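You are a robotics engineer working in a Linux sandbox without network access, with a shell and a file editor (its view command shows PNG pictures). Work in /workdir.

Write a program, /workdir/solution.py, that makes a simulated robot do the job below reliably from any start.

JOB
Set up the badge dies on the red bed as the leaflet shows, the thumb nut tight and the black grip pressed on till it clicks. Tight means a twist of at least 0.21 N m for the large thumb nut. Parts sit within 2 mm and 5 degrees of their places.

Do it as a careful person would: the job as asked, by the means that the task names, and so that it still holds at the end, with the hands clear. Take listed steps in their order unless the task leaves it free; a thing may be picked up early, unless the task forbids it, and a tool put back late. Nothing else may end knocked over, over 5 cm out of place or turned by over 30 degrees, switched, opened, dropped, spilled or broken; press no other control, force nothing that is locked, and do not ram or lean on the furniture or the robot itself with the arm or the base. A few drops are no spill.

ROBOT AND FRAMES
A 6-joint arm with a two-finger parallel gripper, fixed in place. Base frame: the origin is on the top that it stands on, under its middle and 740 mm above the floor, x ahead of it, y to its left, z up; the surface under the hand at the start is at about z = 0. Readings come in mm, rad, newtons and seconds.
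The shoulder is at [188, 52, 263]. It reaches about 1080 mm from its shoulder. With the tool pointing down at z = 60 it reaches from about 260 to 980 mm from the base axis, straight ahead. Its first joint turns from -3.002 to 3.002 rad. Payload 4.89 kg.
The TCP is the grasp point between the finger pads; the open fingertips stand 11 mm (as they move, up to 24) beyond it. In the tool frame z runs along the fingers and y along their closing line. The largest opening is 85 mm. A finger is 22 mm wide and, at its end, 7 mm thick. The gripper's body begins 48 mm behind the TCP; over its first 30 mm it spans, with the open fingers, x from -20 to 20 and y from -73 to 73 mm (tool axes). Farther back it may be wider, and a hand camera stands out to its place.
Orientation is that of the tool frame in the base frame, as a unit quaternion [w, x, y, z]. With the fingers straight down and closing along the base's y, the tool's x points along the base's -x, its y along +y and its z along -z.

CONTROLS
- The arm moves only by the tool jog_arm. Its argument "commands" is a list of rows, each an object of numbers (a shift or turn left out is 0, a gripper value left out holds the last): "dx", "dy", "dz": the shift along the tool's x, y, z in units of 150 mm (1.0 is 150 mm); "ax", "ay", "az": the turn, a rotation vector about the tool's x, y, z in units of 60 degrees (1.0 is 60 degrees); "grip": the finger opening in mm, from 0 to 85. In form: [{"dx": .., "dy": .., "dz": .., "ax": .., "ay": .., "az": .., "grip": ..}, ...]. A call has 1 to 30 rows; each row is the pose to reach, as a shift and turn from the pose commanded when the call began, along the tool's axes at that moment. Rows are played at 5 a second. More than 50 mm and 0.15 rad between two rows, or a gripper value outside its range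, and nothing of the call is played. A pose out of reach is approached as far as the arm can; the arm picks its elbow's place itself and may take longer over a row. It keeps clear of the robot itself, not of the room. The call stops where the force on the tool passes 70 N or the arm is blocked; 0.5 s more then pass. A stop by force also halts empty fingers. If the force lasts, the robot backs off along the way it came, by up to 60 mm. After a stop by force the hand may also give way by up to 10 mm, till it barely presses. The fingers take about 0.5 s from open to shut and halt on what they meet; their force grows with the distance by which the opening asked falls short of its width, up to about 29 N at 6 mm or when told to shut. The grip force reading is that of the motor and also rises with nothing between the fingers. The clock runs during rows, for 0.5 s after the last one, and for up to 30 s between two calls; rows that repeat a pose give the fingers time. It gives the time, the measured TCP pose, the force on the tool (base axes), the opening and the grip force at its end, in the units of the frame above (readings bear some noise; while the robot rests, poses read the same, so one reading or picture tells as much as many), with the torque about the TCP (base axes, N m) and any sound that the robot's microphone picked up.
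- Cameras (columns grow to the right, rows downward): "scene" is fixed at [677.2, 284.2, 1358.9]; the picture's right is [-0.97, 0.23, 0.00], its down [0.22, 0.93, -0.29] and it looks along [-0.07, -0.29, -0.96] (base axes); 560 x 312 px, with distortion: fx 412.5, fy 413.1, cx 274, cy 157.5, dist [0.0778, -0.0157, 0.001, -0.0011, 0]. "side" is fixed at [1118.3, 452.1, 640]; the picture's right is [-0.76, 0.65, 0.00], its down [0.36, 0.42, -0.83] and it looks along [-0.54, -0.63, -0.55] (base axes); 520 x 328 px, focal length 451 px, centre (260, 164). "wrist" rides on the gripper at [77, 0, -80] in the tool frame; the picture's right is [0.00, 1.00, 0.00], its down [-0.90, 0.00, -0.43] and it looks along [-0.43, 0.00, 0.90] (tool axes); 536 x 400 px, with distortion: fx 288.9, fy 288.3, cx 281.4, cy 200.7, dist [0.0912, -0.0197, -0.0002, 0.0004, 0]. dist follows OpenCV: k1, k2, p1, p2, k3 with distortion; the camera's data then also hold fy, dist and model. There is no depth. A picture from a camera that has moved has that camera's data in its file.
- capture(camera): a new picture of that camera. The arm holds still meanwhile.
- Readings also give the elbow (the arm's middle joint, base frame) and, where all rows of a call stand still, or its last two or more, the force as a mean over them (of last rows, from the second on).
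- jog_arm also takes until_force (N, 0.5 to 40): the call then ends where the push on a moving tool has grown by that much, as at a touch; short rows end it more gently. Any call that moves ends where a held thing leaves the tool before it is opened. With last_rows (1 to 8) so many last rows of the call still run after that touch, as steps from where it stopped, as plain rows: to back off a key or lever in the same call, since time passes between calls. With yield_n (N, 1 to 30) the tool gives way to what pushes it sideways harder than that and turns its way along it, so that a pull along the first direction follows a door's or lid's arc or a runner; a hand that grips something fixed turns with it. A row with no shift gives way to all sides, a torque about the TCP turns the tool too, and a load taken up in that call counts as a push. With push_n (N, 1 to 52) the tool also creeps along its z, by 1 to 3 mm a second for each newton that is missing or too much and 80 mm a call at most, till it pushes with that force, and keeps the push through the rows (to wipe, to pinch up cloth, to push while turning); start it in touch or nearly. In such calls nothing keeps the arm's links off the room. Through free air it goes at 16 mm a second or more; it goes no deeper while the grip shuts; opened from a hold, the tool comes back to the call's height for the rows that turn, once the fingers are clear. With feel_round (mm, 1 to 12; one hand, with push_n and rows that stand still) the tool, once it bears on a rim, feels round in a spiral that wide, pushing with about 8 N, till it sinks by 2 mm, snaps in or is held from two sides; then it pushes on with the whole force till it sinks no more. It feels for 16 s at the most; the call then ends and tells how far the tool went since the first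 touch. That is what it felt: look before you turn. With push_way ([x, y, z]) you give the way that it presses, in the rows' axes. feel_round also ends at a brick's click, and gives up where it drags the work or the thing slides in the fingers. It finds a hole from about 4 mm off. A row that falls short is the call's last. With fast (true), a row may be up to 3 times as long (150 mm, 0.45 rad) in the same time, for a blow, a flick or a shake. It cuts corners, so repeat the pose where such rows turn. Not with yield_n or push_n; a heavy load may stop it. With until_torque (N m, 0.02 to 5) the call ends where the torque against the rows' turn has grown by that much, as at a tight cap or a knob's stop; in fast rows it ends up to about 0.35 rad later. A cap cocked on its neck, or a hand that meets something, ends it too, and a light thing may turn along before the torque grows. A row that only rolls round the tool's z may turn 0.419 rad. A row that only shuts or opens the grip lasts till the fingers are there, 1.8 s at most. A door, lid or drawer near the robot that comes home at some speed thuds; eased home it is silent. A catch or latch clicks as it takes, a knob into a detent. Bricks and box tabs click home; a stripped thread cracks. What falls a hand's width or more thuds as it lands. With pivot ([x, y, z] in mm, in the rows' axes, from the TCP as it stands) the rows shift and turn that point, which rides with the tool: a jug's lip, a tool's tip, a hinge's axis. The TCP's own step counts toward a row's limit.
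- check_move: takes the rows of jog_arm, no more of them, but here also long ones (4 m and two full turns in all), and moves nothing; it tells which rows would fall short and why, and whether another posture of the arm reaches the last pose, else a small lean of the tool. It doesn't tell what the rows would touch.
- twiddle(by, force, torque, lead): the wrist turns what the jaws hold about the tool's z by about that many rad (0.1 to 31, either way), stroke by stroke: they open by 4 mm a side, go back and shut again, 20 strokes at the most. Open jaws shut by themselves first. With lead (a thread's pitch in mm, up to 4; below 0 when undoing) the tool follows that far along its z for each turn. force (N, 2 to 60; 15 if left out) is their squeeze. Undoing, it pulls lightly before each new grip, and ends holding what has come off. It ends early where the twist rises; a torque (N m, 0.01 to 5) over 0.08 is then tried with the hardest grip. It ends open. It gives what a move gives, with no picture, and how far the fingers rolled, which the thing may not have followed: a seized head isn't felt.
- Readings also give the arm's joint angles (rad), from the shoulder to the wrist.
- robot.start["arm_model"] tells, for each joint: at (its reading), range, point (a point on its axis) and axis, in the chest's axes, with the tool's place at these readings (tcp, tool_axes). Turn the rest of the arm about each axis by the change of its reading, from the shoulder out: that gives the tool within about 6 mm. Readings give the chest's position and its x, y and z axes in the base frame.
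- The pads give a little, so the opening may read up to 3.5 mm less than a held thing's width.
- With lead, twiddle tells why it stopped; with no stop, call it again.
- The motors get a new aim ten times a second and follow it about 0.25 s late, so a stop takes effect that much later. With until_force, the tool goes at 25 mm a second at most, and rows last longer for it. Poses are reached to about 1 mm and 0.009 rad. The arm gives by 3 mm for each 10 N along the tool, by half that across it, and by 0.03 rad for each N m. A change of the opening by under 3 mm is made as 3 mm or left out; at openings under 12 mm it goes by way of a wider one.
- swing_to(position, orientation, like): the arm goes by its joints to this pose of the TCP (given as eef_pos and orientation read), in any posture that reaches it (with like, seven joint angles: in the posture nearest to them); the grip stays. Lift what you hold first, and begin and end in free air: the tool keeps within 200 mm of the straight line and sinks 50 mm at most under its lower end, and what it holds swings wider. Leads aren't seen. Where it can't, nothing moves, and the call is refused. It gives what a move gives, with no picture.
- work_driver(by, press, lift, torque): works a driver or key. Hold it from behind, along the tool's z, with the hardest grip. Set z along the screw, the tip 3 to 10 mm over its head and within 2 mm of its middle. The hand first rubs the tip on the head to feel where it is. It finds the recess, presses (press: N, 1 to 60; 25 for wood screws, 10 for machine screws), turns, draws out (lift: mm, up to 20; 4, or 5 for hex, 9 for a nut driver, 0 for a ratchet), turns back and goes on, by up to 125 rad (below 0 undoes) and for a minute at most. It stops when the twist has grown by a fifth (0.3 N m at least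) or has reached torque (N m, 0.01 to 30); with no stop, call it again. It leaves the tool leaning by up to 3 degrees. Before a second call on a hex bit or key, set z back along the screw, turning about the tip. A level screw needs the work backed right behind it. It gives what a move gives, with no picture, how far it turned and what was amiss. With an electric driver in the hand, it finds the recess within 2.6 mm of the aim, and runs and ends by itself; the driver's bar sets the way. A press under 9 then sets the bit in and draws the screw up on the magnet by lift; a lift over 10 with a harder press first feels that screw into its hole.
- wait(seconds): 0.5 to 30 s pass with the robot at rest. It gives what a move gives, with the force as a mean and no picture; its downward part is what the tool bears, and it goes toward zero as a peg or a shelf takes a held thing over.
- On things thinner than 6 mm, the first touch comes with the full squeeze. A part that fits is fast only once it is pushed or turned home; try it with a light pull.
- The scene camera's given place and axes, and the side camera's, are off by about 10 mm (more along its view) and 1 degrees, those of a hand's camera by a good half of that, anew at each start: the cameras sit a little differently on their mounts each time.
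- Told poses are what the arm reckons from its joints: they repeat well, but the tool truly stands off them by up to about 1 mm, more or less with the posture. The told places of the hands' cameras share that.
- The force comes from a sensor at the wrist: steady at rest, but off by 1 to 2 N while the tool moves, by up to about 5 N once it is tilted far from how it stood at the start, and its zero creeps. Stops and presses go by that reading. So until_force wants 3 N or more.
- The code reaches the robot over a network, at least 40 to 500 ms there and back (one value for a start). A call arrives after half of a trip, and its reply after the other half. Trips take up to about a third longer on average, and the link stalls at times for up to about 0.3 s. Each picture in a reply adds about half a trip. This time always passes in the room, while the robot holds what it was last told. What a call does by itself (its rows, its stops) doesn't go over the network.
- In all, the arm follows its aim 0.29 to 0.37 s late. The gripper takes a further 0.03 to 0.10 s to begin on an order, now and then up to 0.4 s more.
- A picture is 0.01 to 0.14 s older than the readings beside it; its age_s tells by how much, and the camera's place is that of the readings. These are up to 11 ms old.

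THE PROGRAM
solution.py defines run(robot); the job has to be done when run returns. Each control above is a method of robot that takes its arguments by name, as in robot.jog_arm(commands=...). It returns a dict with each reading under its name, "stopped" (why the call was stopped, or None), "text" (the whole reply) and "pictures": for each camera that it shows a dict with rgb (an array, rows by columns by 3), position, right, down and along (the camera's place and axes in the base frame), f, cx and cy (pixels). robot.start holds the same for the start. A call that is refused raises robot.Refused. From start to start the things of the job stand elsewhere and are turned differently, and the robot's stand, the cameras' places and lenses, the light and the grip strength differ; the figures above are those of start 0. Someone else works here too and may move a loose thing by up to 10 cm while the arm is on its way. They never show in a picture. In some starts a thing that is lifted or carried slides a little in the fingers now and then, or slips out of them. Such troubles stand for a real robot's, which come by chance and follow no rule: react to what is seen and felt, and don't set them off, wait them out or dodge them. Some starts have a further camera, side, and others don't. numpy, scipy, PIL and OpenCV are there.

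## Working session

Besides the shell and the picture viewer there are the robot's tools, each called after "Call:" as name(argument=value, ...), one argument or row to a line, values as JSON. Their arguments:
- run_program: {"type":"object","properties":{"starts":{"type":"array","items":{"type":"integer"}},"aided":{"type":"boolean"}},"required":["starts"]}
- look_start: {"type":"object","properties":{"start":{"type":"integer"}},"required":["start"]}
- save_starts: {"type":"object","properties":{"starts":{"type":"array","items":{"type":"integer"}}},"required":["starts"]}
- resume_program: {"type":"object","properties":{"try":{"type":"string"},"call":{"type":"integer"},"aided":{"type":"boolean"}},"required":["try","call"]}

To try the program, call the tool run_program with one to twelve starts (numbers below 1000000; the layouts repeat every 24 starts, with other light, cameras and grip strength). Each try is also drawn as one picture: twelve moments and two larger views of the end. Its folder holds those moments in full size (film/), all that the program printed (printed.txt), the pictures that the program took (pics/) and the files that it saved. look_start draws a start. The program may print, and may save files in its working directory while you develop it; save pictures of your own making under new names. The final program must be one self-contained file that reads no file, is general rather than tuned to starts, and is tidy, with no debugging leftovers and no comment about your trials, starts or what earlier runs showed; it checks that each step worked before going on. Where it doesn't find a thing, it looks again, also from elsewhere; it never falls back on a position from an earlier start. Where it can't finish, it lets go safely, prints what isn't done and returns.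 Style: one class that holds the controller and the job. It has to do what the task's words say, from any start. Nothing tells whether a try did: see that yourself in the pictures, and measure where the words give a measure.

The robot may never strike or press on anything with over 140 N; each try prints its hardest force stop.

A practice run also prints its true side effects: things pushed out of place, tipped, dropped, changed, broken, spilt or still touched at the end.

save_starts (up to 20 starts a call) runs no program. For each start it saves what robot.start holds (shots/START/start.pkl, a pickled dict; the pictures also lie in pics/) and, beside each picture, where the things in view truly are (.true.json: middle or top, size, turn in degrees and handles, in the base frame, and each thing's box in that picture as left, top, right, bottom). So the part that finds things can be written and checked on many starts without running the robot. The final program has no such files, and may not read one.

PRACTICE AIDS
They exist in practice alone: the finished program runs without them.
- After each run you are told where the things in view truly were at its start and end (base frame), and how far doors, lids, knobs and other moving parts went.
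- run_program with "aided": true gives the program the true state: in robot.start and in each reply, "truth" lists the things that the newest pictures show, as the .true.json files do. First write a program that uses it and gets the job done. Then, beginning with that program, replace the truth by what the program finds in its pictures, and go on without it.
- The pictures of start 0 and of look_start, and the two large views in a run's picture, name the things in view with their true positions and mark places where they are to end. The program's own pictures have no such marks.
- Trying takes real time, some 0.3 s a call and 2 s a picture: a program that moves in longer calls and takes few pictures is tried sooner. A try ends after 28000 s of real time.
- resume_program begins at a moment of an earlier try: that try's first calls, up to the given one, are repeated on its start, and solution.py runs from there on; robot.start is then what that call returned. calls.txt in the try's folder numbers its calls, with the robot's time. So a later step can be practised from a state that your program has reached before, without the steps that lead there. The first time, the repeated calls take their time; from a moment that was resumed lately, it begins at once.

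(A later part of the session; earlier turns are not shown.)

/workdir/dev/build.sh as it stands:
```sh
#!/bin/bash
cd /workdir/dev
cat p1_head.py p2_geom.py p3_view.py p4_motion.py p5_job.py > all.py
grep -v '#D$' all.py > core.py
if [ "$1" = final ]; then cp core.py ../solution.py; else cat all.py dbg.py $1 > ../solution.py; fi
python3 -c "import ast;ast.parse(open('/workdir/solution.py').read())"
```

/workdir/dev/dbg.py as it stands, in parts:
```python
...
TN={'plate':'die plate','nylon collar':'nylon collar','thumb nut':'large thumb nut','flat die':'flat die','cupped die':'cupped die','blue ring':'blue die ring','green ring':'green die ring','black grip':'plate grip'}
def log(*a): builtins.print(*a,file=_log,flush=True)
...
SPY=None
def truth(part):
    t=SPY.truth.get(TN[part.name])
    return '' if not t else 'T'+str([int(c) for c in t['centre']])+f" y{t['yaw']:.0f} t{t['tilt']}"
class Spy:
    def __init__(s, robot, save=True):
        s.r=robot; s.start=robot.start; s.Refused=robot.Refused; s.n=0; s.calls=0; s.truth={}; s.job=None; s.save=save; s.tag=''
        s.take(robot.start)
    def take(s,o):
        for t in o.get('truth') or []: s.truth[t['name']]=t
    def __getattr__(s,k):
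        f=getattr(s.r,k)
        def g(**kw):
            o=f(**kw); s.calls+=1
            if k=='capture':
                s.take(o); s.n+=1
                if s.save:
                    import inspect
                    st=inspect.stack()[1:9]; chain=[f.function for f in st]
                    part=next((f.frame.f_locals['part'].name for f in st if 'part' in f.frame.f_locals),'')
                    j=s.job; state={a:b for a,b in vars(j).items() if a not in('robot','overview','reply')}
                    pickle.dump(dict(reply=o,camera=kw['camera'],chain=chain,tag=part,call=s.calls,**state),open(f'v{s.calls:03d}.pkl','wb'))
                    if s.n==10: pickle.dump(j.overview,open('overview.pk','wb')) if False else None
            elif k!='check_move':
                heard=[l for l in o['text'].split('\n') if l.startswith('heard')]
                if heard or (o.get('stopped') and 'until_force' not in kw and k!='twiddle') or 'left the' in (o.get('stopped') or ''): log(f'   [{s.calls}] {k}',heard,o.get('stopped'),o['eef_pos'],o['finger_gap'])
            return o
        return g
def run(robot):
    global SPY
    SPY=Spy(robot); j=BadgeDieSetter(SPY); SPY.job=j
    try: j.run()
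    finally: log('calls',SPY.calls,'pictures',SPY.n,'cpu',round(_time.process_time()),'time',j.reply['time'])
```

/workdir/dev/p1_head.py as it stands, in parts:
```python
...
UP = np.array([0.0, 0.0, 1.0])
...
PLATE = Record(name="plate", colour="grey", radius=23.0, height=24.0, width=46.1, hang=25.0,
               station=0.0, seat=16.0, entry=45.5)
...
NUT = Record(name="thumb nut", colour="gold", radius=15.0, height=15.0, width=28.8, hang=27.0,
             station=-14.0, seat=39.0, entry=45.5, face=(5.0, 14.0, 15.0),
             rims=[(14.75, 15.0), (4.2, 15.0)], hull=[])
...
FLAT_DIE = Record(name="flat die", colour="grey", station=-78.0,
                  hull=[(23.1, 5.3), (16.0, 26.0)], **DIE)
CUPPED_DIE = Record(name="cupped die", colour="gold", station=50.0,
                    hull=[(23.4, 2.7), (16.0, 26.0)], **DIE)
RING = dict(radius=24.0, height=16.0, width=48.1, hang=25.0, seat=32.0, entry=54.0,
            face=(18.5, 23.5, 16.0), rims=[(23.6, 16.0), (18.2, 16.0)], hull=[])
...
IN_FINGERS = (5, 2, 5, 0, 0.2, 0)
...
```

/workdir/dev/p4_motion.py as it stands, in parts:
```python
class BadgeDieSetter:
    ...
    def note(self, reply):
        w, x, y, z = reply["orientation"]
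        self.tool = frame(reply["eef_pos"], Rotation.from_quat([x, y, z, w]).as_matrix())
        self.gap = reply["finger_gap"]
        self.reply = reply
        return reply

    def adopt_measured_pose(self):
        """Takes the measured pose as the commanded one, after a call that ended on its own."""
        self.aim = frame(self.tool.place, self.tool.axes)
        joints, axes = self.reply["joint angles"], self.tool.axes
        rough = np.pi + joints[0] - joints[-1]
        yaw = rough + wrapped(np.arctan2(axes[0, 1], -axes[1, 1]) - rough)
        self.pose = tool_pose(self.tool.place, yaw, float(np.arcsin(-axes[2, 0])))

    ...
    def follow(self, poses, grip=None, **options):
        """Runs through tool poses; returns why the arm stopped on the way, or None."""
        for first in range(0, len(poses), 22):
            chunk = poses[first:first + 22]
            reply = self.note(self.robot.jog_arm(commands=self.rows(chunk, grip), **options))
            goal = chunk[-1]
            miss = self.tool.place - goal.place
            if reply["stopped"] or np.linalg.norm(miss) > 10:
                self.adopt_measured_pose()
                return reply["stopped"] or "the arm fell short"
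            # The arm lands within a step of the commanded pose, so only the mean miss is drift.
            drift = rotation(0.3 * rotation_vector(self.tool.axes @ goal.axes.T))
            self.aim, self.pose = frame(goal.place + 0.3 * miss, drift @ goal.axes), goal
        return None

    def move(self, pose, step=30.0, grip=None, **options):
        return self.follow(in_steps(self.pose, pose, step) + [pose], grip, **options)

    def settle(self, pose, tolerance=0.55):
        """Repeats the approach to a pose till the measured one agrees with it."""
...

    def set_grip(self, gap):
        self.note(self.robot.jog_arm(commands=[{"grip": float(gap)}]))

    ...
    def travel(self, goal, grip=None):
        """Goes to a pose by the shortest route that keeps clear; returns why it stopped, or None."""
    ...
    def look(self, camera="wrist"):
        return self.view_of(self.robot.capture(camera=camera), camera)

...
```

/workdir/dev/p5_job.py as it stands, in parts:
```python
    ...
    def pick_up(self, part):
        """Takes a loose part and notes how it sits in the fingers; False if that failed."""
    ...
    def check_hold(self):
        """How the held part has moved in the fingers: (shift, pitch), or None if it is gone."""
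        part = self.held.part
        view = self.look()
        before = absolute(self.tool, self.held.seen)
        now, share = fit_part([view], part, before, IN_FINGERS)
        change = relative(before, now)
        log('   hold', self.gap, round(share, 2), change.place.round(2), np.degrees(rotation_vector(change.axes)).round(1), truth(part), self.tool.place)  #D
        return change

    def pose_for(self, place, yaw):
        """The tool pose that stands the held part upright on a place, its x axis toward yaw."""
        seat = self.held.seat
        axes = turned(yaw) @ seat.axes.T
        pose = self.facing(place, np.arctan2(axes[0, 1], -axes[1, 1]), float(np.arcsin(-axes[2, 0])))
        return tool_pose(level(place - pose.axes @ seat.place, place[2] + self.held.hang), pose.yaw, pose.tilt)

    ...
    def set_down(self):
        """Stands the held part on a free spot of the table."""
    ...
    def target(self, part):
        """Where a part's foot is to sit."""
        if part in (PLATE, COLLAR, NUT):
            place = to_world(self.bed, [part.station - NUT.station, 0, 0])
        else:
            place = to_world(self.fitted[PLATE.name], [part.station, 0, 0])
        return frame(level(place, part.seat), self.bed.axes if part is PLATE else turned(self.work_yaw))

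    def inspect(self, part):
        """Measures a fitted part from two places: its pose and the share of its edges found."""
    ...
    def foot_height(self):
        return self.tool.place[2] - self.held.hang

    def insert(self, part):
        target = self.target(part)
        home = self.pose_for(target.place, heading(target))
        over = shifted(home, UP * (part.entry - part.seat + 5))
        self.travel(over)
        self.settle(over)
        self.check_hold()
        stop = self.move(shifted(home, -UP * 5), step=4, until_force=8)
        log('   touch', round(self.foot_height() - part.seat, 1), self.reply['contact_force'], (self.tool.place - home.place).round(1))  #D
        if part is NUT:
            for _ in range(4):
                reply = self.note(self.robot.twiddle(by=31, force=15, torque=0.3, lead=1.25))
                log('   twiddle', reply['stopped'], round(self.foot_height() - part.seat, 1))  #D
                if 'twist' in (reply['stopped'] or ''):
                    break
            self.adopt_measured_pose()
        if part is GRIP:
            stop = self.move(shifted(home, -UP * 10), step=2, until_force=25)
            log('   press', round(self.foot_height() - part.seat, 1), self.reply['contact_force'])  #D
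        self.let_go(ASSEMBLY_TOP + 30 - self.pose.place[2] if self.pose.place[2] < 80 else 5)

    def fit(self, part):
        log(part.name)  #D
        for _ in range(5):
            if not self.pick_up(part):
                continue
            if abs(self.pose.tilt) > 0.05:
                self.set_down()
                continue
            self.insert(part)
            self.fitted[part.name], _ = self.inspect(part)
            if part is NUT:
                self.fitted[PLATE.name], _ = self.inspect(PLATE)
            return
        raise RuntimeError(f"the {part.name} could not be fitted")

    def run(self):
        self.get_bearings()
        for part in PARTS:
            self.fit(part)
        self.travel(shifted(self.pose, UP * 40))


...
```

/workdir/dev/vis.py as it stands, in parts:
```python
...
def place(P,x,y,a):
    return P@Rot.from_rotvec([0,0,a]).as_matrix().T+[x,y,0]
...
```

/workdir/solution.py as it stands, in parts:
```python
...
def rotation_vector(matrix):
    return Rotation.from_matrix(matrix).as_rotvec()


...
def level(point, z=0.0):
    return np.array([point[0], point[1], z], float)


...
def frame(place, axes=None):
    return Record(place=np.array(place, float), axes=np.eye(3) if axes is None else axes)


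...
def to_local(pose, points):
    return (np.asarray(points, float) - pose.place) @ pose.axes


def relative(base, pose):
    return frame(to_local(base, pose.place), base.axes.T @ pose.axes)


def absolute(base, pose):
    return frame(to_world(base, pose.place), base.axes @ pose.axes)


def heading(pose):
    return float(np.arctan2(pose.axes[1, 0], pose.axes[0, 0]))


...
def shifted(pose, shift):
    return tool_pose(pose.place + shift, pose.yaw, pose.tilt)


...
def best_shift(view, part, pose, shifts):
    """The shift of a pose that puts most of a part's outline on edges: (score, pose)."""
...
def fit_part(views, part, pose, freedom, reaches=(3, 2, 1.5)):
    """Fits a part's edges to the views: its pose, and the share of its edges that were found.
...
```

```bash
cd /workdir; cat $(ls -d runs/* | tail -1)/log.txt
```

```text
start 477.8 [474.3, -158.8, 60.0] [-1.1, 1.3, 4.7] 22.0 ["joints allow a turn about the tool's z of: [3.84, -2.094]", 'stops so far: 1, the hardest at 70 N', "stopped in row 7: the force on the tool changed by as much as was asked; the commanded pose now lies on the row's line, as far along as the tool got"]
{'stopped': None, 'text': 'every row is in reach', 'every row is in reach': '', 'truth': [{'name': 'die plate', 'centre': [567.0, -159.0, 28.0], 'size': [212.0, 46.0, 24.0], 'yaw': 179.0, 'tilt': 0, 'foot_top_z': [16.0, 40.0]}, {'name': 'nylon collar', 'centre': [581.0, -159.0, 34.0], 'size': [22.0, 22.0, 11.0], 'yaw': 108.0, 'tilt': 0, 'foot_top_z': [28.0, 39.0]}, {'name': 'flat die', 'centre': [382.0, -170.0, 13.0], 'size': [46.0, 46.0, 26.0], 'yaw': 63.0, 'tilt': 0, 'foot_top_z': [0.0, 26.0]}, {'name': 'blue die ring', 'centre': [645.0, -161.0, 36.0], 'size': [48.0, 48.0, 16.0], 'yaw': -87.0, 'tilt': 0, 'foot_top_z': [28.0, 44.0]},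 {'name': 'cupped die', 'centre': [517.0, -158.0, 41.0], 'size': [46.0, 46.0, 26.0], 'yaw': -15.0, 'tilt': 0, 'foot_top_z': [28.0, 54.0]}, {'name': 'green die ring', 'centre': [517.0, -158.0, 42.0], 'size': [48.0, 48.0, 16.0], 'yaw': 83.0, 'tilt': 0, 'foot_top_z': [34.0, 50.0]}, {'name': 'large thumb nut', 'centre': [581.0, -159.0, 47.0], 'size': [30.0, 30.0, 15.0], 'yaw': -54.0, 'tilt': 0, 'foot_top_z': [39.0, 54.0]}, {'name': 'plate grip', 'centre': [473.0, -159.0, 42.0], 'size': [22.0, 22.0, 26.0], 'yaw': -171.0, 'tilt': 0, 'foot_top_z': [29.0, 55.0]}, {'name': 'leaflet', 'centre': [547.0, -479.0, 133.0], 'size': [420.0, 193.0, 265.0], 'yaw': -177.0, 'tilt': 0, 'foot_top_z': [0.0, 265.0]}], 'pictures': {}}
{'stopped': None, 'text': 'would fall short: row 2, 3 (row 2: joint 3 at its end (1 is at the shoulder); short by 240.0 mm and 0.0 rad; no clear posture reaches the last pose from here; it does with the tool turned by [0.157, 0.209, 0.0] rad about the base axes)', 'would fall short': 'row 2, 3 (row 2: joint 3 at its end (1 is at the shoulder); short by 240.0 mm and 0.0 rad; no clear posture reaches the last pose from here; it does with the tool turned by [0.157, 0.209, 0.0] rad about the base axes)', 'truth': [{'name': 'die plate', 'centre': [567.0, -159.0, 28.0], 'size': [212.0, 46.0, 24.0], 'yaw': 179.0, 'tilt': 0, 'foot_top_z': [16.0, 40.0]}, {'name': 'nylon collar', 'centre': [581.0, -159.0, 34.0], 'size': [22.0, 22.0, 11.0], 'yaw': 108.0, 'tilt': 0, 'foot_top_z': [28.0, 39.0]}, {'name': 'flat die', 'centre': [382.0, -170.0, 13.0], 'size': [46.0, 46.0, 26.0], 'yaw': 63.0, 'tilt': 0, 'foot_top_z': [0.0, 26.0]}, {'name': 'blue die ring', 'centre': [645.0, -161.0, 36.0], 'size': [48.0, 48.0, 16.0], 'yaw': -87.0, 'tilt': 0, 'foot_top_z': [28.0, 44.0]}, {'name': 'cupped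 die', 'centre': [517.0, -158.0, 41.0], 'size': [46.0, 46.0, 26.0], 'yaw': -15.0, 'tilt': 0, 'foot_top_z': [28.0, 54.0]}, {'name': 'green die ring', 'centre': [517.0, -158.0, 42.0], 'size': [48.0, 48.0, 16.0], 'yaw': 83.0, 'tilt': 0, 'foot_top_z': [34.0, 50.0]}, {'name': 'large thumb nut', 'centre': [581.0, -159.0, 47.0], 'size': [30.0, 30.0, 15.0], 'yaw': -54.0, 'tilt': 0, 'foot_top_z': [39.0, 54.0]}, {'name': 'plate grip', 'centre': [473.0, -159.0, 42.0], 'size': [22.0, 22.0, 26.0], 'yaw': -171.0, 'tilt': 0, 'foot_top_z': [29.0, 55.0]}, {'name': 'leaflet', 'centre': [547.0, -479.0, 133.0], 'size': [420.0, 193.0, 265.0], 'yaw': -177.0, 'tilt': 0, 'foot_top_z': [0.0, 265.0]}], 'pictures': {}}
10 481.4 [474.5, -158.8, 59.9] [-2.0, 1.8, 9.5] 22.0 ['mean force: [-2.03, 1.62, 8.91]', "joints allow a turn about the tool's z of: [3.84, -2.094]", 'stops so far: 1, the hardest at 70 N']
15 484.1 [474.6, -158.7, 59.8] [-3.0, 2.5, 14.8] 22.0 ['mean force: [-3.15, 2.57, 14.34]', "joints allow a turn about the tool's z of: [3.84, -2.094]", 'stops so far: 1, the hardest at 70 N']
20 486.9 [474.8, -158.7, 59.8] [-4.6, 3.4, 20.8] 22.0 ['mean force: [-4.28, 3.33, 19.55]', "joints allow a turn about the tool's z of: [3.84, -2.094]", 'stops so far: 1, the hardest at 70 N']
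25 489.6 [474.8, -158.7, 59.7] [-5.4, 3.8, 23.7] 22.0 ['mean force: [-5.35, 3.96, 24.06]', "joints allow a turn about the tool's z of: [3.84, -2.094]", 'stops so far: 1, the hardest at 70 N']
   [5] jog_arm ['heard: snap'] None [474.4, -158.2, 58.5] 22.0
30 492.3 [474.4, -158.2, 58.5] [-6.6, 4.8, 29.3] 22.0 ['mean force: [-6.56, 4.79, 28.54]', "joints allow a turn about the tool's z of: [3.84, -2.094]", 'heard: snap', 'stops so far: 1, the hardest at 70 N']
```

```bash
cd /workdir/dev
python3 - <<'E'
s=open('p1_head.py').read()
s=s.replace("hang=25.0, seat=32.0","hang=25.0, seat=34.0").replace("hull=[(23.1, 5.3)","hull=[(23.1, 5.8)")
open('p1_head.py','w').write(s)
s=open('p4_motion.py').read()
s=s.replace('''            if reply["stopped"] or np.linalg.norm(miss) > 10:
                self.adopt_measured_pose()
                return reply["stopped"] or "the arm fell short"
''','''            if reply["stopped"] or np.linalg.norm(miss) > 10:
                self.adopt_measured_pose()
                if "as much as was asked" in (reply["stopped"] or ""):
                    return True
                raise InterruptedError(reply["stopped"] or "the arm fell short")
''').replace('''goal.axes), goal
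        return None''','''goal.axes), goal
        return False''').replace('"""Runs through tool poses; returns why the arm stopped on the way, or None."""','"""Runs through tool poses; tells whether a touch that was asked for ended the move."""')
s=s.replace('''    def set_grip(self, gap):''','''    def push(self, force, rows=6, **options):
        """Pushes along the fingers with a steady force."""
        reply = self.note(self.robot.jog_arm(commands=[{}] * rows, push_n=force, **options))
        self.adopt_measured_pose()
        return reply

    def set_grip(self, gap):''')
open('p4_motion.py','w').write(s)
s=open('p5_job.py').read()
s=s.replace('''        now, share = fit_part([view], part, before, IN_FINGERS)
        change = relative(before, now)
        log('   hold', self.gap, round(share, 2), change.place.round(2), np.degrees(rotation_vector(change.axes)).round(1), truth(part), self.tool.place)  #D
''','''        score0, _ = best_shift(view, part, before, np.zeros((1, 3)))
        score, slid = best_shift(view, part, before, np.arange(-14, 4, 0.25)[:, None] * UP)
        now, share = fit_part([view], part, slid, IN_FINGERS)
        change = relative(before, now)
        log('   hold', self.gap, round(score0, 2), round(score, 2), round(slid.place[2] - before.place[2], 2), round(share, 2), change.place.round(2), np.degrees(rotation_vector(change.axes)).round(1), truth(part), true_offset(part, absolute(self.tool, self.held.seat)))  #D
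        self.held.hang -= slid.place[2] - before.place[2]
''')
s=s.replace('''        over = shifted(home, UP * (part.entry - part.seat + 5))
        self.travel(over)
        self.settle(over)
        self.check_hold()
''','''        over = shifted(home, UP * (part.entry - part.seat + 11))
        self.travel(over)
        self.settle(over)
        self.check_hold()
        home = self.pose_for(target.place, heading(target))
''')
s=s.replace('''            stop = self.move(shifted(home, -UP * 10), step=2, until_force=25)
            log('   press', round(self.foot_height() - part.seat, 1), self.reply['contact_force'])  #D
''','''            for force in (15, 25, 35, 45, 52):
                reply = self.push(force)
                log('   press', force, round(self.foot_height() - part.seat, 1), self.reply['contact_force'])  #D
                if 'snap' in reply['text']:
                    break
''')
a=s.index('    def fit(self'); b=s.index('    def run(self')
s=s[:a]+'''    def recover(self):
        """Gets the hand clear after a move was cut short."""
        if self.held and self.gap < self.held.part.width - 4:
            self.loose[self.held.part.name] = frame(level(self.tool.place))
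            self.held = None
        self.move(shifted(self.pose, UP * 30))
        if self.held:
            self.set_down()

    def fit(self, part):
        log(part.name)  #D
        for _ in range(6):
            try:
                if not self.pick_up(part):
                    continue
                if abs(self.pose.tilt) > 0.05:
                    self.set_down()
                    continue
                self.insert(part)
            except InterruptedError as stop:
                log('   INTERRUPTED', stop)  #D
                self.recover()
                self.look('scene'); log('   LANDED', truth(part))  #D
                continue
            self.fitted[part.name], _ = self.inspect(part)
            if part is NUT:
                self.fitted[PLATE.name], _ = self.inspect(PLATE)
            return
        raise RuntimeError(f"the {part.name} could not be fitted")

'''+s[b:]
open('p5_job.py','w').write(s)
s=open('dbg.py').read()
s=s.replace("class Spy:","""def true_offset(part,pose):
    t=SPY.truth.get(TN[part.name])
    return '' if not t else 'off'+str((to_local(pose,t['centre'])-UP*part.height/2).round(1))
class Spy:""")
open('dbg.py','w').write(s)
E
./build.sh
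```

```text
(no output)
```

Call:
run_program(
  starts=[1,2,3,4,5,6],
  aided=true,
)

```text
start 1: the program crashed; ended at 532 s after 205 calls; force stops 0; side effects: none; picture: runs/015_start1/film.png
truly, at the start (base frame, mm): die plate middle [519.0, -381.0, 12.0], turned -15.0 degrees; nylon collar middle [806.0, -172.0, 6.0], turned 33.0 degrees; flat die middle [246.0, -287.0, 13.0], turned 112.0 degrees; blue die ring middle [714.0, -388.0, 8.0], turned 83.0 degrees; cupped die middle [914.0, -231.0, 13.0], turned 115.0 degrees; green die ring middle [324.0, -288.0, 8.0], turned -6.0 degrees; large thumb nut middle [803.0, -92.0, 8.0], turned 171.0 degrees; plate grip middle [250.0, -352.0, 13.0], turned 37.0 degrees; leaflet middle [427.0, -567.0, 133.0], turned 176.0 degrees
truly, at the end (base frame, mm): die plate middle [538.0, -262.0, 28.0], turned 177.0 degrees; nylon collar middle [552.0, -262.0, 34.0], turned 30.0 degrees; flat die middle [616.0, -267.0, 41.0], turned 113.0 degrees; blue die ring middle [615.0, -267.0, 42.0], turned 79.0 degrees; cupped die middle [488.0, -260.0, 41.0], turned 110.0 degrees; green die ring middle [487.0, -260.0, 42.0], turned -6.0 degrees; large thumb nut middle [552.0, -263.0, 47.0], turned 128.0 degrees; plate grip middle [444.0, -257.0, 41.0], turned 32.0 degrees
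Traceback (most recent call last):
  File "solution.py", line 1197, in run
    try: j.run()
         ~~~~~^^
  File "solution.py", line 1150, in run
    self.fit(part)
    ~~~~~~~~^^^^^^
  File "solution.py", line 1130, in fit
    if not self.pick_up(part):
           ~~~~~~~~~~~~^^^^^^
  File "solution.py", line 996, in pick_up
    pose, grasp = self.hover_over(part)
                  ~~~~~~~~~~~~~~~^^^^^^
  File "solution.py", line 969, in hover_over
    self.search(part)
    ~~~~~~~~~~~^^^^^^
  File "solution.py", line 919, in search
    raise RuntimeError(f"the {part.name} was not found")
RuntimeError: the black grip was not found

start 2: the program crashed; ended at 588 s after 246 calls; force stops 0; side effects: none; picture: runs/015_start2/film.png
truly, at the start (base frame, mm): die plate middle [456.0, -323.0, 12.0], turned 164.0 degrees; nylon collar middle [880.0, -224.0, 6.0], turned -169.0 degrees; flat die middle [234.0, -240.0, 13.0], turned 118.0 degrees; blue die ring middle [706.0, -286.0, 8.0], turned -104.0 degrees; cupped die middle [704.0, -160.0, 13.0], turned 30.0 degrees; green die ring middle [268.0, -337.0, 8.0], turned 75.0 degrees; large thumb nut middle [773.0, -364.0, 8.0], turned -72.0 degrees; plate grip middle [342.0, -126.0, 13.0], turned 164.0 degrees; leaflet middle [470.0, -511.0, 133.0], turned -180.0 degrees
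truly, at the end (base frame, mm): die plate middle [548.0, -193.0, 28.0], turned 176.0 degrees; nylon collar middle [562.0, -194.0, 34.0], turned -169.0 degrees; flat die middle [625.0, -198.0, 41.0], turned -25.0 degrees; blue die ring middle [625.0, -199.0, 42.0], turned -109.0 degrees; cupped die middle [498.0, -190.0, 41.0], turned 17.0 degrees; green die ring middle [498.0, -190.0, 42.0], turned 74.0 degrees; large thumb nut middle [562.0, -194.0, 47.0], turned -129.0 degrees; plate grip middle [454.0, -187.0, 41.0], turned 177.0 degrees
Traceback (most recent call last):
  File "solution.py", line 1197, in run
    try: j.run()
         ~~~~~^^
  File "solution.py", line 1150, in run
    self.fit(part)
    ~~~~~~~~^^^^^^
  File "solution.py", line 1130, in fit
    if not self.pick_up(part):
           ~~~~~~~~~~~~^^^^^^
  File "solution.py", line 996, in pick_up
    pose, grasp = self.hover_over(part)
                  ~~~~~~~~~~~~~~~^^^^^^
  File "solution.py", line 969, in hover_over
    self.search(part)
    ~~~~~~~~~~~^^^^^^
  File "solution.py", line 919, in search
    raise RuntimeError(f"the {part.name} was not found")
RuntimeError: the black grip was not found

start 3: the program ran to its end; ended at 420 s after 182 calls; force stops 0; side effects: none; picture: runs/015_start3/film.png
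truly, at the start (base frame, mm): die plate middle [396.0, -382.0, 12.0], turned -9.0 degrees; nylon collar middle [826.0, -368.0, 6.0], turned -46.0 degrees; flat die middle [493.0, -135.0, 13.0], turned 20.0 degrees; blue die ring middle [607.0, -367.0, 8.0], turned 32.0 degrees; cupped die middle [762.0, -174.0, 13.0], turned -47.0 degrees; green die ring middle [358.0, -171.0, 8.0], turned 59.0 degrees; large thumb nut middle [773.0, -295.0, 8.0], turned 137.0 degrees; plate grip middle [322.0, -310.0, 13.0], turned 124.0 degrees; leaflet middle [558.0, -566.0, 133.0], turned 179.0 degrees
truly, at the end (base frame, mm): die plate middle [532.0, -258.0, 28.0], turned 175.0 degrees; nylon collar middle [546.0, -259.0, 34.0], turned -44.0 degrees; flat die middle [609.0, -266.0, 41.0], turned 21.0 degrees; blue die ring middle [609.0, -266.0, 42.0], turned 34.0 degrees; cupped die middle [483.0, -254.0, 41.0], turned -54.0 degrees; green die ring middle [483.0, -254.0, 42.0], turned 60.0 degrees; large thumb nut middle [546.0, -259.0, 47.0], turned 84.0 degrees; plate grip middle [438.0, -250.0, 41.0], turned 124.0 degrees; leaflet middle [558.0, -566.0, 133.0], turned 179.0 degrees

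start 4: the program crashed; ended at 423 s after 161 calls; force stops 0; side effects: none; picture: runs/015_start4/film.png
truly, at the start (base frame, mm): die plate middle [483.0, -293.0, 12.0], turned 156.0 degrees; nylon collar middle [754.0, -100.0, 6.0], turned 83.0 degrees; flat die middle [307.0, -296.0, 13.0], turned 78.0 degrees; blue die ring middle [959.0, -245.0, 8.0], turned -154.0 degrees; cupped die middle [790.0, -193.0, 13.0], turned 84.0 degrees; green die ring middle [488.0, -28.0, 8.0], turned 43.0 degrees; large thumb nut middle [893.0, -120.0, 8.0], turned 27.0 degrees; plate grip middle [200.0, -270.0, 13.0], turned -58.0 degrees
truly, at the end (base frame, mm): die plate middle [546.0, -173.0, 28.0], turned -179.0 degrees; nylon collar middle [562.0, -174.0, 34.0], turned 81.0 degrees; flat die middle [625.0, -172.0, 41.0], turned 68.0 degrees; blue die ring middle [657.0, -211.0, 22.0], turned -142.0 degrees; cupped die middle [496.0, -175.0, 41.0], turned 77.0 degrees; green die ring middle [488.0, -28.0, 8.0], turned 43.0 degrees; large thumb nut middle [561.0, -174.0, 47.0], turned -32.0 degrees; plate grip middle [200.0, -270.0, 13.0], turned -58.0 degrees
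Traceback (most recent call last):
  File "solution.py", line 1197, in run
    try: j.run()
         ~~~~~^^
  File "solution.py", line 1150, in run
    self.fit(part)
    ~~~~~~~~^^^^^^
  File "solution.py", line 1130, in fit
    if not self.pick_up(part):
           ~~~~~~~~~~~~^^^^^^
  File "solution.py", line 996, in pick_up
    pose, grasp = self.hover_over(part)
                  ~~~~~~~~~~~~~~~^^^^^^
  File "solution.py", line 974, in hover_over
    self.search(part)
    ~~~~~~~~~~~^^^^^^
  File "solution.py", line 919, in search
    raise RuntimeError(f"the {part.name} was not found")
RuntimeError: the blue ring was not found

start 5: the program crashed; ended at 455 s after 201 calls; force stops 0; side effects: none; picture: runs/015_start5/film.png
truly, at the start (base frame, mm): die plate middle [624.0, -15.0, 12.0], turned -12.0 degrees; nylon collar middle [353.0, -137.0, 6.0], turned 106.0 degrees; flat die middle [882.0, -68.0, 13.0], turned -19.0 degrees; blue die ring middle [546.0, -274.0, 8.0], turned 133.0 degrees; cupped die middle [467.0, 26.0, 13.0], turned -11.0 degrees; green die ring middle [767.0, -266.0, 8.0], turned 0.0 degrees; large thumb nut middle [388.0, -300.0, 8.0], turned -42.0 degrees; plate grip middle [809.0, 15.0, 13.0], turned -161.0 degrees; leaflet middle [684.0, 198.0, 133.0], turned 5.0 degrees
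truly, at the end (base frame, mm): die plate middle [584.0, -126.0, 28.0], turned 1.0 degrees; nylon collar middle [570.0, -126.0, 33.0], turned 106.0 degrees; flat die middle [506.0, -127.0, 41.0], turned -18.0 degrees; blue die ring middle [506.0, -127.0, 42.0], turned 134.0 degrees; cupped die middle [634.0, -125.0, 41.0], turned -27.0 degrees; green die ring middle [634.0, -125.0, 42.0], turned 1.0 degrees; large thumb nut middle [570.0, -126.0, 46.0], turned -95.0 degrees; plate grip middle [678.0, -123.0, 41.0], turned -151.0 degrees
Traceback (most recent call last):
  File "solution.py", line 1197, in run
    try: j.run()
         ~~~~~^^
  File "solution.py", line 1150, in run
    self.fit(part)
    ~~~~~~~~^^^^^^
  File "solution.py", line 1130, in fit
    if not self.pick_up(part):
           ~~~~~~~~~~~~^^^^^^
  File "solution.py", line 996, in pick_up
    pose, grasp = self.hover_over(part)
                  ~~~~~~~~~~~~~~~^^^^^^
  File "solution.py", line 969, in hover_over
    self.search(part)
    ~~~~~~~~~~~^^^^^^
  File "solution.py", line 919, in search
    raise RuntimeError(f"the {part.name} was not found")
RuntimeError: the black grip was not found

start 6: the program crashed; ended at 488 s after 227 calls; force stops 0; side effects: none; picture: runs/015_start6/film.png
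truly, at the start (base frame, mm): die plate middle [286.0, -721.0, 12.0], turned -99.0 degrees; nylon collar middle [18.0, -381.0, 6.0], turned -154.0 degrees; flat die middle [189.0, -829.0, 13.0], turned -88.0 degrees; blue die ring middle [366.0, -281.0, 8.0], turned 156.0 degrees; cupped die middle [273.0, -391.0, 13.0], turned -14.0 degrees; green die ring middle [106.0, -514.0, 8.0], turned 108.0 degrees; large thumb nut middle [269.0, -287.0, 8.0], turned 33.0 degrees; plate grip middle [49.0, -756.0, 13.0], turned -136.0 degrees
truly, at the end (base frame, mm): die plate middle [186.0, -582.0, 28.0], turned -93.0 degrees; nylon collar middle [187.0, -568.0, 33.0], turned 131.0 degrees; flat die middle [191.0, -505.0, 41.0], turned -94.0 degrees; blue die ring middle [190.0, -505.0, 42.0], turned 156.0 degrees; cupped die middle [183.0, -632.0, 41.0], turned -10.0 degrees; green die ring middle [87.0, -441.0, 8.0], turned 105.0 degrees; large thumb nut middle [187.0, -568.0, 46.0], turned -6.0 degrees; plate grip middle [49.0, -756.0, 13.0], turned -136.0 degrees; leaflet middle [511.0, -536.0, 133.0], turned -94.0 degrees
Traceback (most recent call last):
  File "solution.py", line 1197, in run
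    try: j.run()
         ~~~~~^^
  File "solution.py", line 1150, in run
    self.fit(part)
    ~~~~~~~~^^^^^^
  File "solution.py", line 1145, in fit
    raise RuntimeError(f"the {part.name} could not be fitted")
RuntimeError: the green ring could not be fitted
```

```bash
cd /workdir; for n in 1 2 3 4 5 6; do echo == $n; grep -v -E '^   (stock|grasp 0|gripped|hover share (1|0.[7-9]))' runs/015_start$n/log.txt | cut -c1-170 | sed 's/the commanded pose is now the measured one//; s/the twist at the wrist rose to the torque asked for/tight/' | grep -v -E 'twiddle None|INTERRUPTED'; done | awk '{printf "%s\n",$0}' | head -330
```

```text
== 1
plate
   hold 46.0 0.48 0.48 -0.25 1.01 [-0.3   0.04  0.07] [0.  0.1 0. ] T[538, -262, 68] y177 t0 off[-1.   0.2 -0.9]
   touch -0.0 [0.1, 0.5, -1.2] [-0.  -0.2 -0. ]
   inspect plate 0.96 [-0.25  0.57  0.97] [-0.4 -0.1  0.1] T[538, -262, 28] y177 t0
nylon collar
   hold 21.6 0.4 0.4 -0.25 0.74 [-0.44  0.37 -1.47] [ 0.  -3.4  0. ] T[552, -262, 62] y30 t0 off[-0.7 -0.3 -1. ]
   touch -0.1 [0.9, 0.2, 1.1] [ 0.2 -0.2 -0.1]
   inspect nylon collar 0.77 [-0.4  -0.24  0.06] [0.4 0.  0. ] T[552, -262, 34] y30 t0
thumb nut
   hold 29.6 0.52 0.52 0.0 1.0 [ 1.11 -0.13  0.87] [-0.  -1.4 -0. ] T[551, -262, 64] y167 t0 off[-0.2 -0.9 -0.7]
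   touch 6.4 [0.6, -0.3, 1.7] [ 0.4 -0.6  6.4]
   twiddle tight -1.2
   inspect thumb nut 0.9 [-0.39  0.23  0.64] [0.6 0.3 9.2] T[552, -263, 47] y128 t0
   inspect plate 0.83 [-0.2  1.   0.7] [ 0.2 -0.1  0.1] T[538, -262, 28] y177 t0
flat die
   hold 34.9 0.49 0.5 -0.25 0.99 [0.38 0.21 0.06] [-0.  -0.4  0. ] T[615, -268, 62] y113 t0 off[0.3 0.2 0.1]
   touch -0.5 [0.4, 0.1, -1.7] [ 0.5  0.2 -0.5]
   inspect flat die 0.87 [-0.19 -0.47  0.43] [-0.2  0.1  0. ] T[616, -267, 41] y113 t0
cupped die
   hold 34.9 0.44 0.45 0.5 0.74 [ 0.28 -0.05  1.34] [-0.   1.1 -0. ] T[488, -260, 62] y110 t0 off[-0.6  0.2 -0.5]
   touch 0.4 [1.3, -0.2, -1.7] [-0.2  0.1  0.4]
   inspect cupped die 0.77 [-0.53  0.07  0.3 ] [ 1.2 -0.   3.8] T[488, -260, 41] y109 t0
blue ring
   hold 48.1 0.6 0.6 -0.25 0.79 [0.61 0.1  0.57] [-0.  -0.7  0. ] T[615, -268, 73] y79 t0 off[ 0.2  0.6 -0.1]
   touch -0.0 [0.9, -0.3, 0.4] [-0.1 -0.1 -0. ]
   inspect blue ring 0.68 [ 0.11 -0.13  0.32] [-0.7 -0.2  0.2] T[615, -267, 42] y79 t0
green ring
   hold 48.1 0.59 0.59 0.0 0.78 [0.48 0.04 0.58] [-0.  -0.4 -0. ] T[487, -259, 73] y-6 t0 off[ 0.4 -0.5  0.3]
   touch 0.0 [1.4, 0.4, 1.3] [0.2 0.1 0. ]
   inspect green ring 0.85 [ 0.21 -0.2   0.81] [-0.6  0.   0. ] T[487, -260, 42] y-6 t0
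black grip
   hold 21.6 0.48 0.48 0.0 0.92 [-0.51  0.19 -0.3 ] [0.  1.5 0. ] T[444, -257, 64] y35 t0 off[-0.5 -0.8 -1.8]
   [175] jog_arm ['heard: snap'] stopped in row 8: the force on the tool changed by as much as was asked; the commanded pose now lies on the row's line, as far along as t
   touch 0.1 [-0.1, -1.2, -1.6] [-0.4 -0.1  0.1]
   press 15 0.1 [-2.8, 3.0, 14.7]
   press 25 0.1 [-4.8, 5.3, 26.0]
   press 35 0.1 [-6.6, 6.8, 34.3]
   press 45 -4.3 [-5.1, 7.8, 41.2]
   press 52 -7.0 [-7.7, 9.5, 51.9]
   LANDED T[444, -257, 41] y32 t0
calls 205 pictures 67 cpu 15 time 531.3
== 2
plate
   hold 46.0 0.49 0.49 0.0 1.02 [-0.07  0.06 -0.12] [ 0.  -0.1 -0. ] T[548, -193, 69] y176 t0 off[-0.8  0.2 -0.7]
   touch -0.1 [0.8, 0.0, -2.5] [-0.5  0.2 -0.1]
   inspect plate 0.96 [ 0.5  -0.06  1.3 ] [-0.3 -0.2 -0.1] T[548, -193, 28] y176 t0
nylon collar
   hold 21.3 0.39 0.39 0.0 0.6 [-1.    0.08 -1.43] [0.  0.3 0. ] T[562, -194, 62] y-169 t0 off[-0.3  0.3 -1. ]
   touch -0.1 [0.3, 0.1, 1.2] [ 0.7  0.4 -0.1]
   inspect nylon collar 0.63 [-1.08 -0.6  -0.21] [-0.4  0.7 -0. ] T[562, -194, 34] y-169 t0
thumb nut
   hold 29.6 0.38 0.44 -0.75 0.96 [ 1.09 -0.16  0.3 ] [ 0.  -0.6 -0. ] T[561, -194, 63] y-78 t0 off[ 0.2 -0.3 -0.9]
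   touch 6.0 [0.1, 0.2, 1.1] [-0.5  0.1  6. ]
   twiddle tight -1.8
   inspect thumb nut 0.91 [-0.5  -0.02  0.4 ] [ 0.6  0.4 -7.6] T[562, -194, 47] y-129 t0
   inspect plate 0.89 [ 0.46 -0.2   1.24] [-0.5 -0.2 -0.1] T[548, -193, 28] y176 t0
flat die
   grasp 8.6 tilt 0.15 opening 49.5
   grasp 7.6 tilt 0.15 opening 49.5
   set down [ 369. -253.    0.] -0.6
   hold 34.8 0.52 0.53 0.25 0.99 [-0.12 -0.    0.31] [-0.   0.4  0. ] T[626, -199, 62] y-25 t0 off[-0.7  0.2 -0.7]
   touch -0.1 [-0.3, 0.3, -1.7] [-0.2  0.  -0.1]
   inspect flat die 0.86 [-0.36 -0.14  0.36] [0.1 0.3 0. ] T[625, -199, 41] y-25 t0
cupped die
   hold 34.8 0.44 0.44 0.25 0.71 [-0.34 -0.31 -0.12] [0.  1.2 0. ] T[498, -189, 61] y18 t0 off[-0.7 -0.2 -2. ]
   touch 1.2 [-0.2, 0.0, -1.4] [ 0.4 -0.3  1.2]
   inspect cupped die 0.78 [-0.86 -0.18  0.12] [ 0.7  0.3 -1.1] T[498, -190, 41] y18 t0
blue ring
   [146] jog_arm [] stopped in row 6: the held thing left the tool;  [686.0, -264.5, 85.5] 0.0
   LANDED T[705, -292, 8] y-106 t0
   hold 46.7 0.56 0.58 -0.5 0.77 [ 0.44  0.11 -0.16] [ 0.  -0.4  0. ] T[625, -199, 73] y-109 t0 off[-0.6  0.3  0. ]
   touch -0.4 [0.4, 0.0, 1.3] [ 0.1 -0.2 -0.4]
   inspect blue ring 0.71 [ 0.3   0.3  -0.02] [-0.3  0.  -0. ] T[625, -199, 42] y-109 t0
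green ring
   hold 47.1 0.55 0.55 0.0 0.77 [-0.04 -0.37  0.22] [-0.   0.3 -0. ] T[498, -189, 73] y75 t0 off[-1.2  0.  -0.7]
   touch -0.2 [-0.4, 0.1, 1.5] [ 0.5 -0.4 -0.2]
   inspect green ring 0.72 [-0.34  0.09  0.64] [ 0.1 -0.3  0. ] T[498, -190, 42] y74 t0
black grip
   hover share 0.67 0.57 [ 341.1 -125.7    1.8] T[342, -126, 13] y164 t0
   hold 21.7 0.51 0.51 0.0 1.0 [ 0.24 -0.42 -1.77] [-0.  -8.9  0. ] T[454, -186, 64] y177 t0 off[-0.5 -0.4 -2. ]
   [216] jog_arm ['heard: snap'] stopped in row 8: the force on the tool changed by as much as was asked; the commanded pose now lies on the row's line, as far along as t
   touch -0.1 [-0.4, -1.8, -2.6] [-0.3 -0.4 -0.1]
   press 15 -0.1 [-3.3, 2.1, 15.1]
   press 25 -0.1 [-5.4, 3.5, 23.6]
   press 35 -0.3 [-8.1, 5.3, 34.4]
   press 45 -7.1 [-6.5, 6.4, 42.5]
   press 52 -7.2 [-7.6, 7.6, 51.2]
   LANDED T[454, -187, 41] y177 t0
calls 246 pictures 83 cpu 18 time 587.4
== 3
plate
   hold 45.9 0.47 0.48 0.5 0.93 [0.36 0.05 0.11] [ 0.  0. -0.] T[532, -258, 68] y175 t0 off[ 0.1 -0.1 -0.5]
   touch 0.3 [0.0, -0.2, -2.3] [ 0.2 -0.3  0.3]
   inspect plate 0.98 [-0.06  0.37  0.49] [-0.   0.1 -0.3] T[532, -258, 28] y175 t0
nylon collar
   hold 21.6 0.44 0.46 0.5 0.67 [ 0.45 -0.17  0.41] [-0.  -4.3 -0. ] T[546, -259, 62] y-44 t0 off[-0.5  0.3  0.2]
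   touch 0.2 [0.0, 0.1, 0.9] [0.2 0.1 0.2]
   inspect nylon collar 0.77 [-0.32 -0.09 -0.66] [0.5 0.7 0. ] T[546, -259, 34] y-44 t0
thumb nut
   hold 29.7 0.57 0.57 0.0 1.02 [ 0.89 -0.12  0.96] [-0. -1.  0.] T[545, -259, 64] y136 t0 off[ 0.8 -0.1  0.6]
   touch 6.5 [0.6, 0.0, 0.4] [-0.6 -0.2  6.5]
   twiddle tight 0.7
   inspect thumb nut 0.91 [-0.41  0.02  0.56] [-0.5  0.2 -9. ] T[546, -259, 47] y84 t0
   inspect plate 0.89 [-0.07  0.45  0.77] [-0.1 -0.  -0.3] T[532, -258, 28] y175 t0
flat die
   hold 34.7 0.48 0.5 -0.5 1.0 [-0.1   0.14 -0.57] [ 0.  -0.2  0. ] T[609, -266, 62] y20 t0 off[ 0.7  0.  -0.8]
   touch -0.1 [0.2, 0.7, -2.1] [-0.1 -0.1 -0.1]
   inspect flat die 0.93 [-0.08  0.3   0.65] [0.1 0.3 3.8] T[610, -266, 41] y21 t0
cupped die
   hold 34.7 0.44 0.45 0.5 0.8 [-0.15 -0.31  0.19] [ 0.   0.2 -0. ] T[482, -253, 63] y-54 t0 off[ 0.4 -0.7  0.1]
   touch 0.4 [-0.4, -0.2, -1.6] [ 0.3 -0.1  0.4]
   inspect cupped die 0.85 [-0.61  0.24 -0.3 ] [ 0.9  0.3 -0.1] T[483, -254, 41] y-54 t0
blue ring
   hold 47.6 0.64 0.64 0.25 0.78 [0.94 0.09 1.14] [ 0.  -1.4 -0. ] T[609, -266, 74] y33 t0 off[0.7 1.  0.7]
   touch 0.0 [0.1, -1.0, 1.3] [ 0.2 -0.1  0.1]
   inspect blue ring 0.73 [0.25 0.67 0.12] [-0.1  0.2  0. ] T[609, -266, 42] y34 t0
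green ring
   hold 47.6 0.6 0.6 0.25 0.79 [-0.08  0.1   0.34] [0.  0.2 0. ] T[483, -254, 72] y60 t0 off[-0.6  0.3 -0.2]
   touch 0.5 [-0.3, -0.1, 1.0] [0.2 0.1 0.5]
   inspect green ring 0.92 [-0.46  0.21  0.68] [-0.4  0.3 -0. ] T[483, -254, 42] y60 t0
black grip
   hold 21.6 0.51 0.51 0.0 1.12 [ 0.38 -0.09  0.75] [ 0.   0.5 -0. ] T[438, -250, 64] y124 t0 off[ 0.4 -0.2  0. ]
   touch 1.2 [-0.1, -0.7, 2.8] [ 0.5 -0.2  1.2]
   press 15 1.0 [-2.7, 2.4, 14.5]
   [175] jog_arm ['heard: snap'] None [438.6, -249.9, 59.0] 21.6
   press 25 0.1 [-4.6, 4.9, 26.8]
   inspect black grip 0.79 [-0.36 -0.35  0.62] [-0.8 -0.8 -0. ] T[438, -250, 41] y124 t0
calls 182 pictures 59 cpu 14 time 419.8
== 4
plate
   hold 46.0 0.54 0.54 0.25 0.95 [ 0.09 -0.08  0.3 ] [ 0.   0.1 -0. ] T[546, -173, 68] y-179 t0 off[ 0.4 -0.8 -0.1]
   touch 0.3 [0.0, -0.3, -0.8] [ 0.4 -0.1  0.3]
   inspect plate 0.96 [ 0.06 -0.1   0.21] [-0.3 -0.  -0.2] T[546, -173, 28] y-179 t0
nylon collar
   hold 21.6 0.38 0.43 1.0 0.87 [-3.15 -0.25 -2.95] [-0.  -1.5  0. ] T[561, -174, 63] y81 t0 off[-0.9 -0.4  0.7]
   touch 0.9 [-0.3, 0.1, 0.4] [ 0.6 -0.6  0.9]
   inspect nylon collar 0.72 [-1.37  0.37 -0.44] [0.6 1.  0. ] T[562, -174, 34] y81 t0
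thumb nut
   hold 30.0 0.6 0.61 -0.25 1.02 [-0.79 -0.06 -0.87] [-0.   0.5 -0. ] T[560, -173, 64] y26 t0 off[-0.3 -0.6 -0. ]
   touch 7.4 [-0.8, 0.0, 1.4] [-0.1 -0.2  7.4]
   twiddle tight 0.9
   inspect thumb nut 0.93 [-0.33  0.42  0.29] [-0.2 -0.2  4.4] T[561, -174, 47] y-32 t0
   inspect plate 0.89 [-0.06 -0.17  0.14] [-0.4 -0.  -0.2] T[546, -173, 28] y-179 t0
flat die
   hold 34.8 0.17 0.44 -2.5 0.95 [ 0.24  0.32 -2.45] [ 0.  -0.2 -0. ] T[625, -173, 60] y68 t0 off[-0.7 -0.  -3.2]
   touch -0.2 [-0.6, 0.1, -2.3] [ 0.2  0.1 -0.2]
   inspect flat die 0.96 [-0.3  -0.05  0.39] [-0.2  0.1  4.6] T[625, -173, 41] y68 t0
cupped die
   hold 34.8 0.5 0.5 0.0 0.95 [0.39 0.09 1.08] [-0.   0.9 -0. ] T[496, -174, 62] y77 t0 off[-0.5 -0.4  0.4]
   touch 0.3 [-0.6, 0.0, -2.5] [ 0.1 -0.   0.3]
   inspect cupped die 0.76 [0.03 0.29 0.17] [0.5 0.3 0. ] T[496, -175, 41] y77 t0
blue ring
   grasp 7.5 tilt 0.15 opening 63.1
   grasp 7.5 tilt 0.15 opening 63.1
   set down [ 718. -254.    0.] 0.0
   [132] jog_arm [] stopped in row 10: the held thing left the tool;  [628.6, -177.8, 88.8] 0.0
   LANDED T[657, -211, 22] y-142 t43
   grasp 29.6 tilt 0.0 opening 63.1
calls 161 pictures 60 cpu 17 time 422.7
== 5
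plate
   hold 46.0 0.49 0.5 0.25 1.01 [0.01 0.06 0.26] [-0.   0.1  0. ] T[584, -126, 69] y1 t0 off[-0.   0.1 -0.5]
   touch -0.2 [-1.1, 0.3, -2.4] [-0.1 -0.1 -0.2]
   inspect plate 0.94 [-0.28 -0.1   0.23] [-0.5  0.1 -0.1] T[584, -126, 28] y1 t0
nylon collar
   hold 21.3 0.4 0.42 0.25 0.96 [ 0.11 -0.34  0.42] [ 0.  -0.3  0. ] T[570, -126, 62] y106 t0 off[ 0.7 -0.8  0.3]
   touch 0.3 [-0.6, 0.0, 1.4] [-0.1 -0.2  0.3]
   inspect nylon collar 0.71 [-0.17 -0.21 -0.38] [-0.1  0.6  0. ] T[570, -126, 34] y106 t0
thumb nut
   hold 29.3 0.51 0.52 0.25 1.0 [ 1.68 -0.01  1.53] [ 0.  -1.6 -0. ] T[570, -126, 64] y-54 t0 off[ 0.3 -0.1  0. ]
   touch 6.8 [-0.7, 0.5, 0.9] [-0.3  0.3  6.8]
   twiddle tight 0.1
   inspect thumb nut 0.94 [ 0.31 -0.26  0.46] [ 0.2 -0.8 -6.4] T[570, -126, 47] y-95 t0
   inspect plate 0.78 [-0.06  0.17  0.45] [-0.1  0.1 -0.1] T[584, -126, 28] y1 t0
flat die
   hold 34.8 0.45 0.47 -0.25 0.88 [ 0.21 -0.25 -0.16] [-0. -0.  0.] T[506, -127, 62] y-18 t0 off[ 0.2 -0.7 -0.4]
   touch -0.5 [-0.4, 0.4, -2.5] [-0.2  0.3 -0.5]
   inspect flat die 0.9 [-0.03 -0.34  0.56] [ 0.1  0.  -4.8] T[506, -127, 41] y-18 t0
cupped die
   hold 34.8 0.45 0.45 0.0 0.84 [-0.51  0.23 -0.38] [-0.   0.2  0. ] T[635, -125, 62] y-27 t0 off[-0.3 -0.3 -0.7]
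   touch 0.1 [0.0, 0.6, -2.7] [-0.5 -0.   0.1]
   inspect cupped die 0.82 [-0.38  0.1   0.15] [-0.5  0.7  0.6] T[634, -125, 41] y-27 t0
blue ring
   hold 46.7 0.52 0.53 0.25 0.73 [-0.39 -0.25  0.25] [0.  0.5 0. ] T[505, -127, 73] y134 t0 off[ 1.1 -1.2  0.5]
   touch -0.1 [-0.1, 0.2, 0.7] [ 0.4  0.2 -0.1]
   inspect blue ring 0.72 [-0.42 -0.68 -0.08] [-0.5  1.7  0.1] T[506, -127, 42] y134 t0
green ring
   hold 48.1 0.52 0.53 -0.25 0.64 [ 0.25 -0.01  0.08] [-0.  -0.1 -0. ] T[634, -125, 73] y0 t0 off[ 0.4  0.1 -0.1]
   touch -1.0 [-0.2, 0.1, 0.0] [ 0.  -0.2 -1. ]
   inspect green ring 0.72 [-0.21 -0.02  0.23] [-0.6  1.  -0. ] T[634, -125, 42] y1 t0
black grip
   hold 21.7 0.46 0.5 -0.5 1.19 [0.41 0.3  0.29] [0.  1.5 0. ] T[677, -123, 65] y-151 t0 off[ 0.9 -0.2 -1.7]
   touch 0.7 [-0.7, -0.1, 1.4] [ 0.1 -0.1  0.7]
   press 15 0.7 [-5.7, 2.1, 16.8]
   [175] jog_arm ['heard: snap'] None [677.8, -123.3, 58.8] 21.7
   press 25 -0.5 [-7.6, 3.3, 24.5]
   LANDED T[678, -123, 41] y-151 t0
calls 201 pictures 67 cpu 15 time 454.6
== 6
plate
   hold 46.0 0.47 0.47 -0.25 1.0 [-0.17 -0.21 -0.22] [ 0.   0.2 -0. ] T[186, -582, 68] y-94 t0 off[-0.2 -0.  -1.5]
   touch -0.1 [-0.1, 0.8, -2.3] [-0.5  0.2 -0.1]
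   inspect plate 0.87 [ 0.3  -0.59  1.3 ] [-1.1  0.2  0.1] T[186, -582, 28] y-93 t0
nylon collar
   grasp 11.9 tilt -0.45 opening 37.0
   grasp 11.5 tilt -0.45 opening 37.0
   set down [ 106. -431.    0.] 0.0
   grasp 1.9 tilt 0.0 opening 37.0
   grasp 1.9 tilt 0.0 opening 37.0
   hold 21.1 0.39 0.4 -0.25 0.89 [-0.07 -0.17 -0.3 ] [ 0.   0.2 -0. ] T[187, -568, 62] y131 t0 off[ 0.8 -0.3  0.1]
   touch -0.2 [0.3, 0.6, 1.1] [-0.4 -0.6 -0.2]
   inspect nylon collar 0.75 [-0.35  0.56  0.1 ] [ 0.1  1.6 -0. ] T[187, -568, 34] y131 t0
thumb nut
   hold 29.7 0.49 0.49 0.25 0.96 [-0.58 -0.07 -0.27] [-0.   0.6 -0. ] T[187, -568, 64] y33 t0 off[ 0.3  0.2 -0.3]
   touch 6.8 [-0.1, 0.4, 1.5] [ 0.3 -0.2  6.8]
   twiddle tight -0.0
   inspect thumb nut 0.87 [ 0.4  -0.08  0.69] [-0.6 -0.4  4.9] T[187, -568, 47] y-6 t0
   inspect plate 0.79 [ 0.2  -0.52  1.64] [-0.9  0.4  0.1] T[186, -582, 28] y-93 t0
flat die
   hold 34.8 0.44 0.46 0.5 0.88 [-0.46 -0.07  0.1 ] [0.  0.5 0. ] T[190, -505, 62] y-95 t1 off[-0.  -0.5 -0.8]
   touch 0.7 [-0.1, -0.1, -1.8] [-0.  -0.2  0.7]
   inspect flat die 0.85 [-0.84 -0.28  0.89] [-0.2  0.2 -0. ] T[191, -505, 41] y-94 t0
cupped die
   hold 34.3 0.38 0.38 0.0 0.82 [ 0.27  0.29 -0.02] [ 0.  -1.8 -0. ] T[183, -632, 62] y-10 t0 off[ 0.8 -0.1 -0.9]
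   touch 0.3 [-0.1, 0.6, -1.5] [-0.2 -0.5  0.3]
   inspect cupped die 0.71 [-0.63  0.52  0.6 ] [-0.6  0.9  0. ] T[183, -632, 41] y-10 t0
blue ring
   hold 47.3 0.54 0.54 0.25 0.72 [ 0.5  -0.25  1.01] [-0.  -0.4  0. ] T[190, -504, 74] y155 t0 off[ 0.3  0.1 -0.3]
   touch -0.1 [0.8, 0.1, 1.4] [-0.  -0.1 -0.1]
   inspect blue ring 0.66 [-0.53 -0.02  0.38] [-0.1  0.3 -0. ] T[190, -505, 42] y156 t0
green ring
   grasp 1.5 tilt 0.0 opening 63.1
   grasp 1.1 tilt 0.0 opening 63.1
   grasp 1.6 tilt 0.0 opening 63.1
   grasp 9.7 tilt -0.3 opening 63.1
   grasp 9.2 tilt -0.3 opening 63.1
   set down [  86. -441.    0.] 0.0
   grasp 9.0 tilt -0.15 opening 63.1
   grasp 8.4 tilt -0.15 opening 63.1
   set down [  86. -441.    0.] -0.5
   grasp 9.0 tilt -0.15 opening 63.1
   grasp 8.4 tilt -0.15 opening 63.1
   set down [  86. -441.    0.] -0.1
   grasp 9.0 tilt -0.15 opening 63.1
   grasp 8.4 tilt -0.15 opening 63.1
   set down [  86. -441.    0.] 0.0
   grasp 9.0 tilt -0.15 opening 63.1
   grasp 8.4 tilt -0.15 opening 63.1
   set down [  86. -441.    0.] -0.3
calls 227 pictures 70 cpu 20 time 488.0
```

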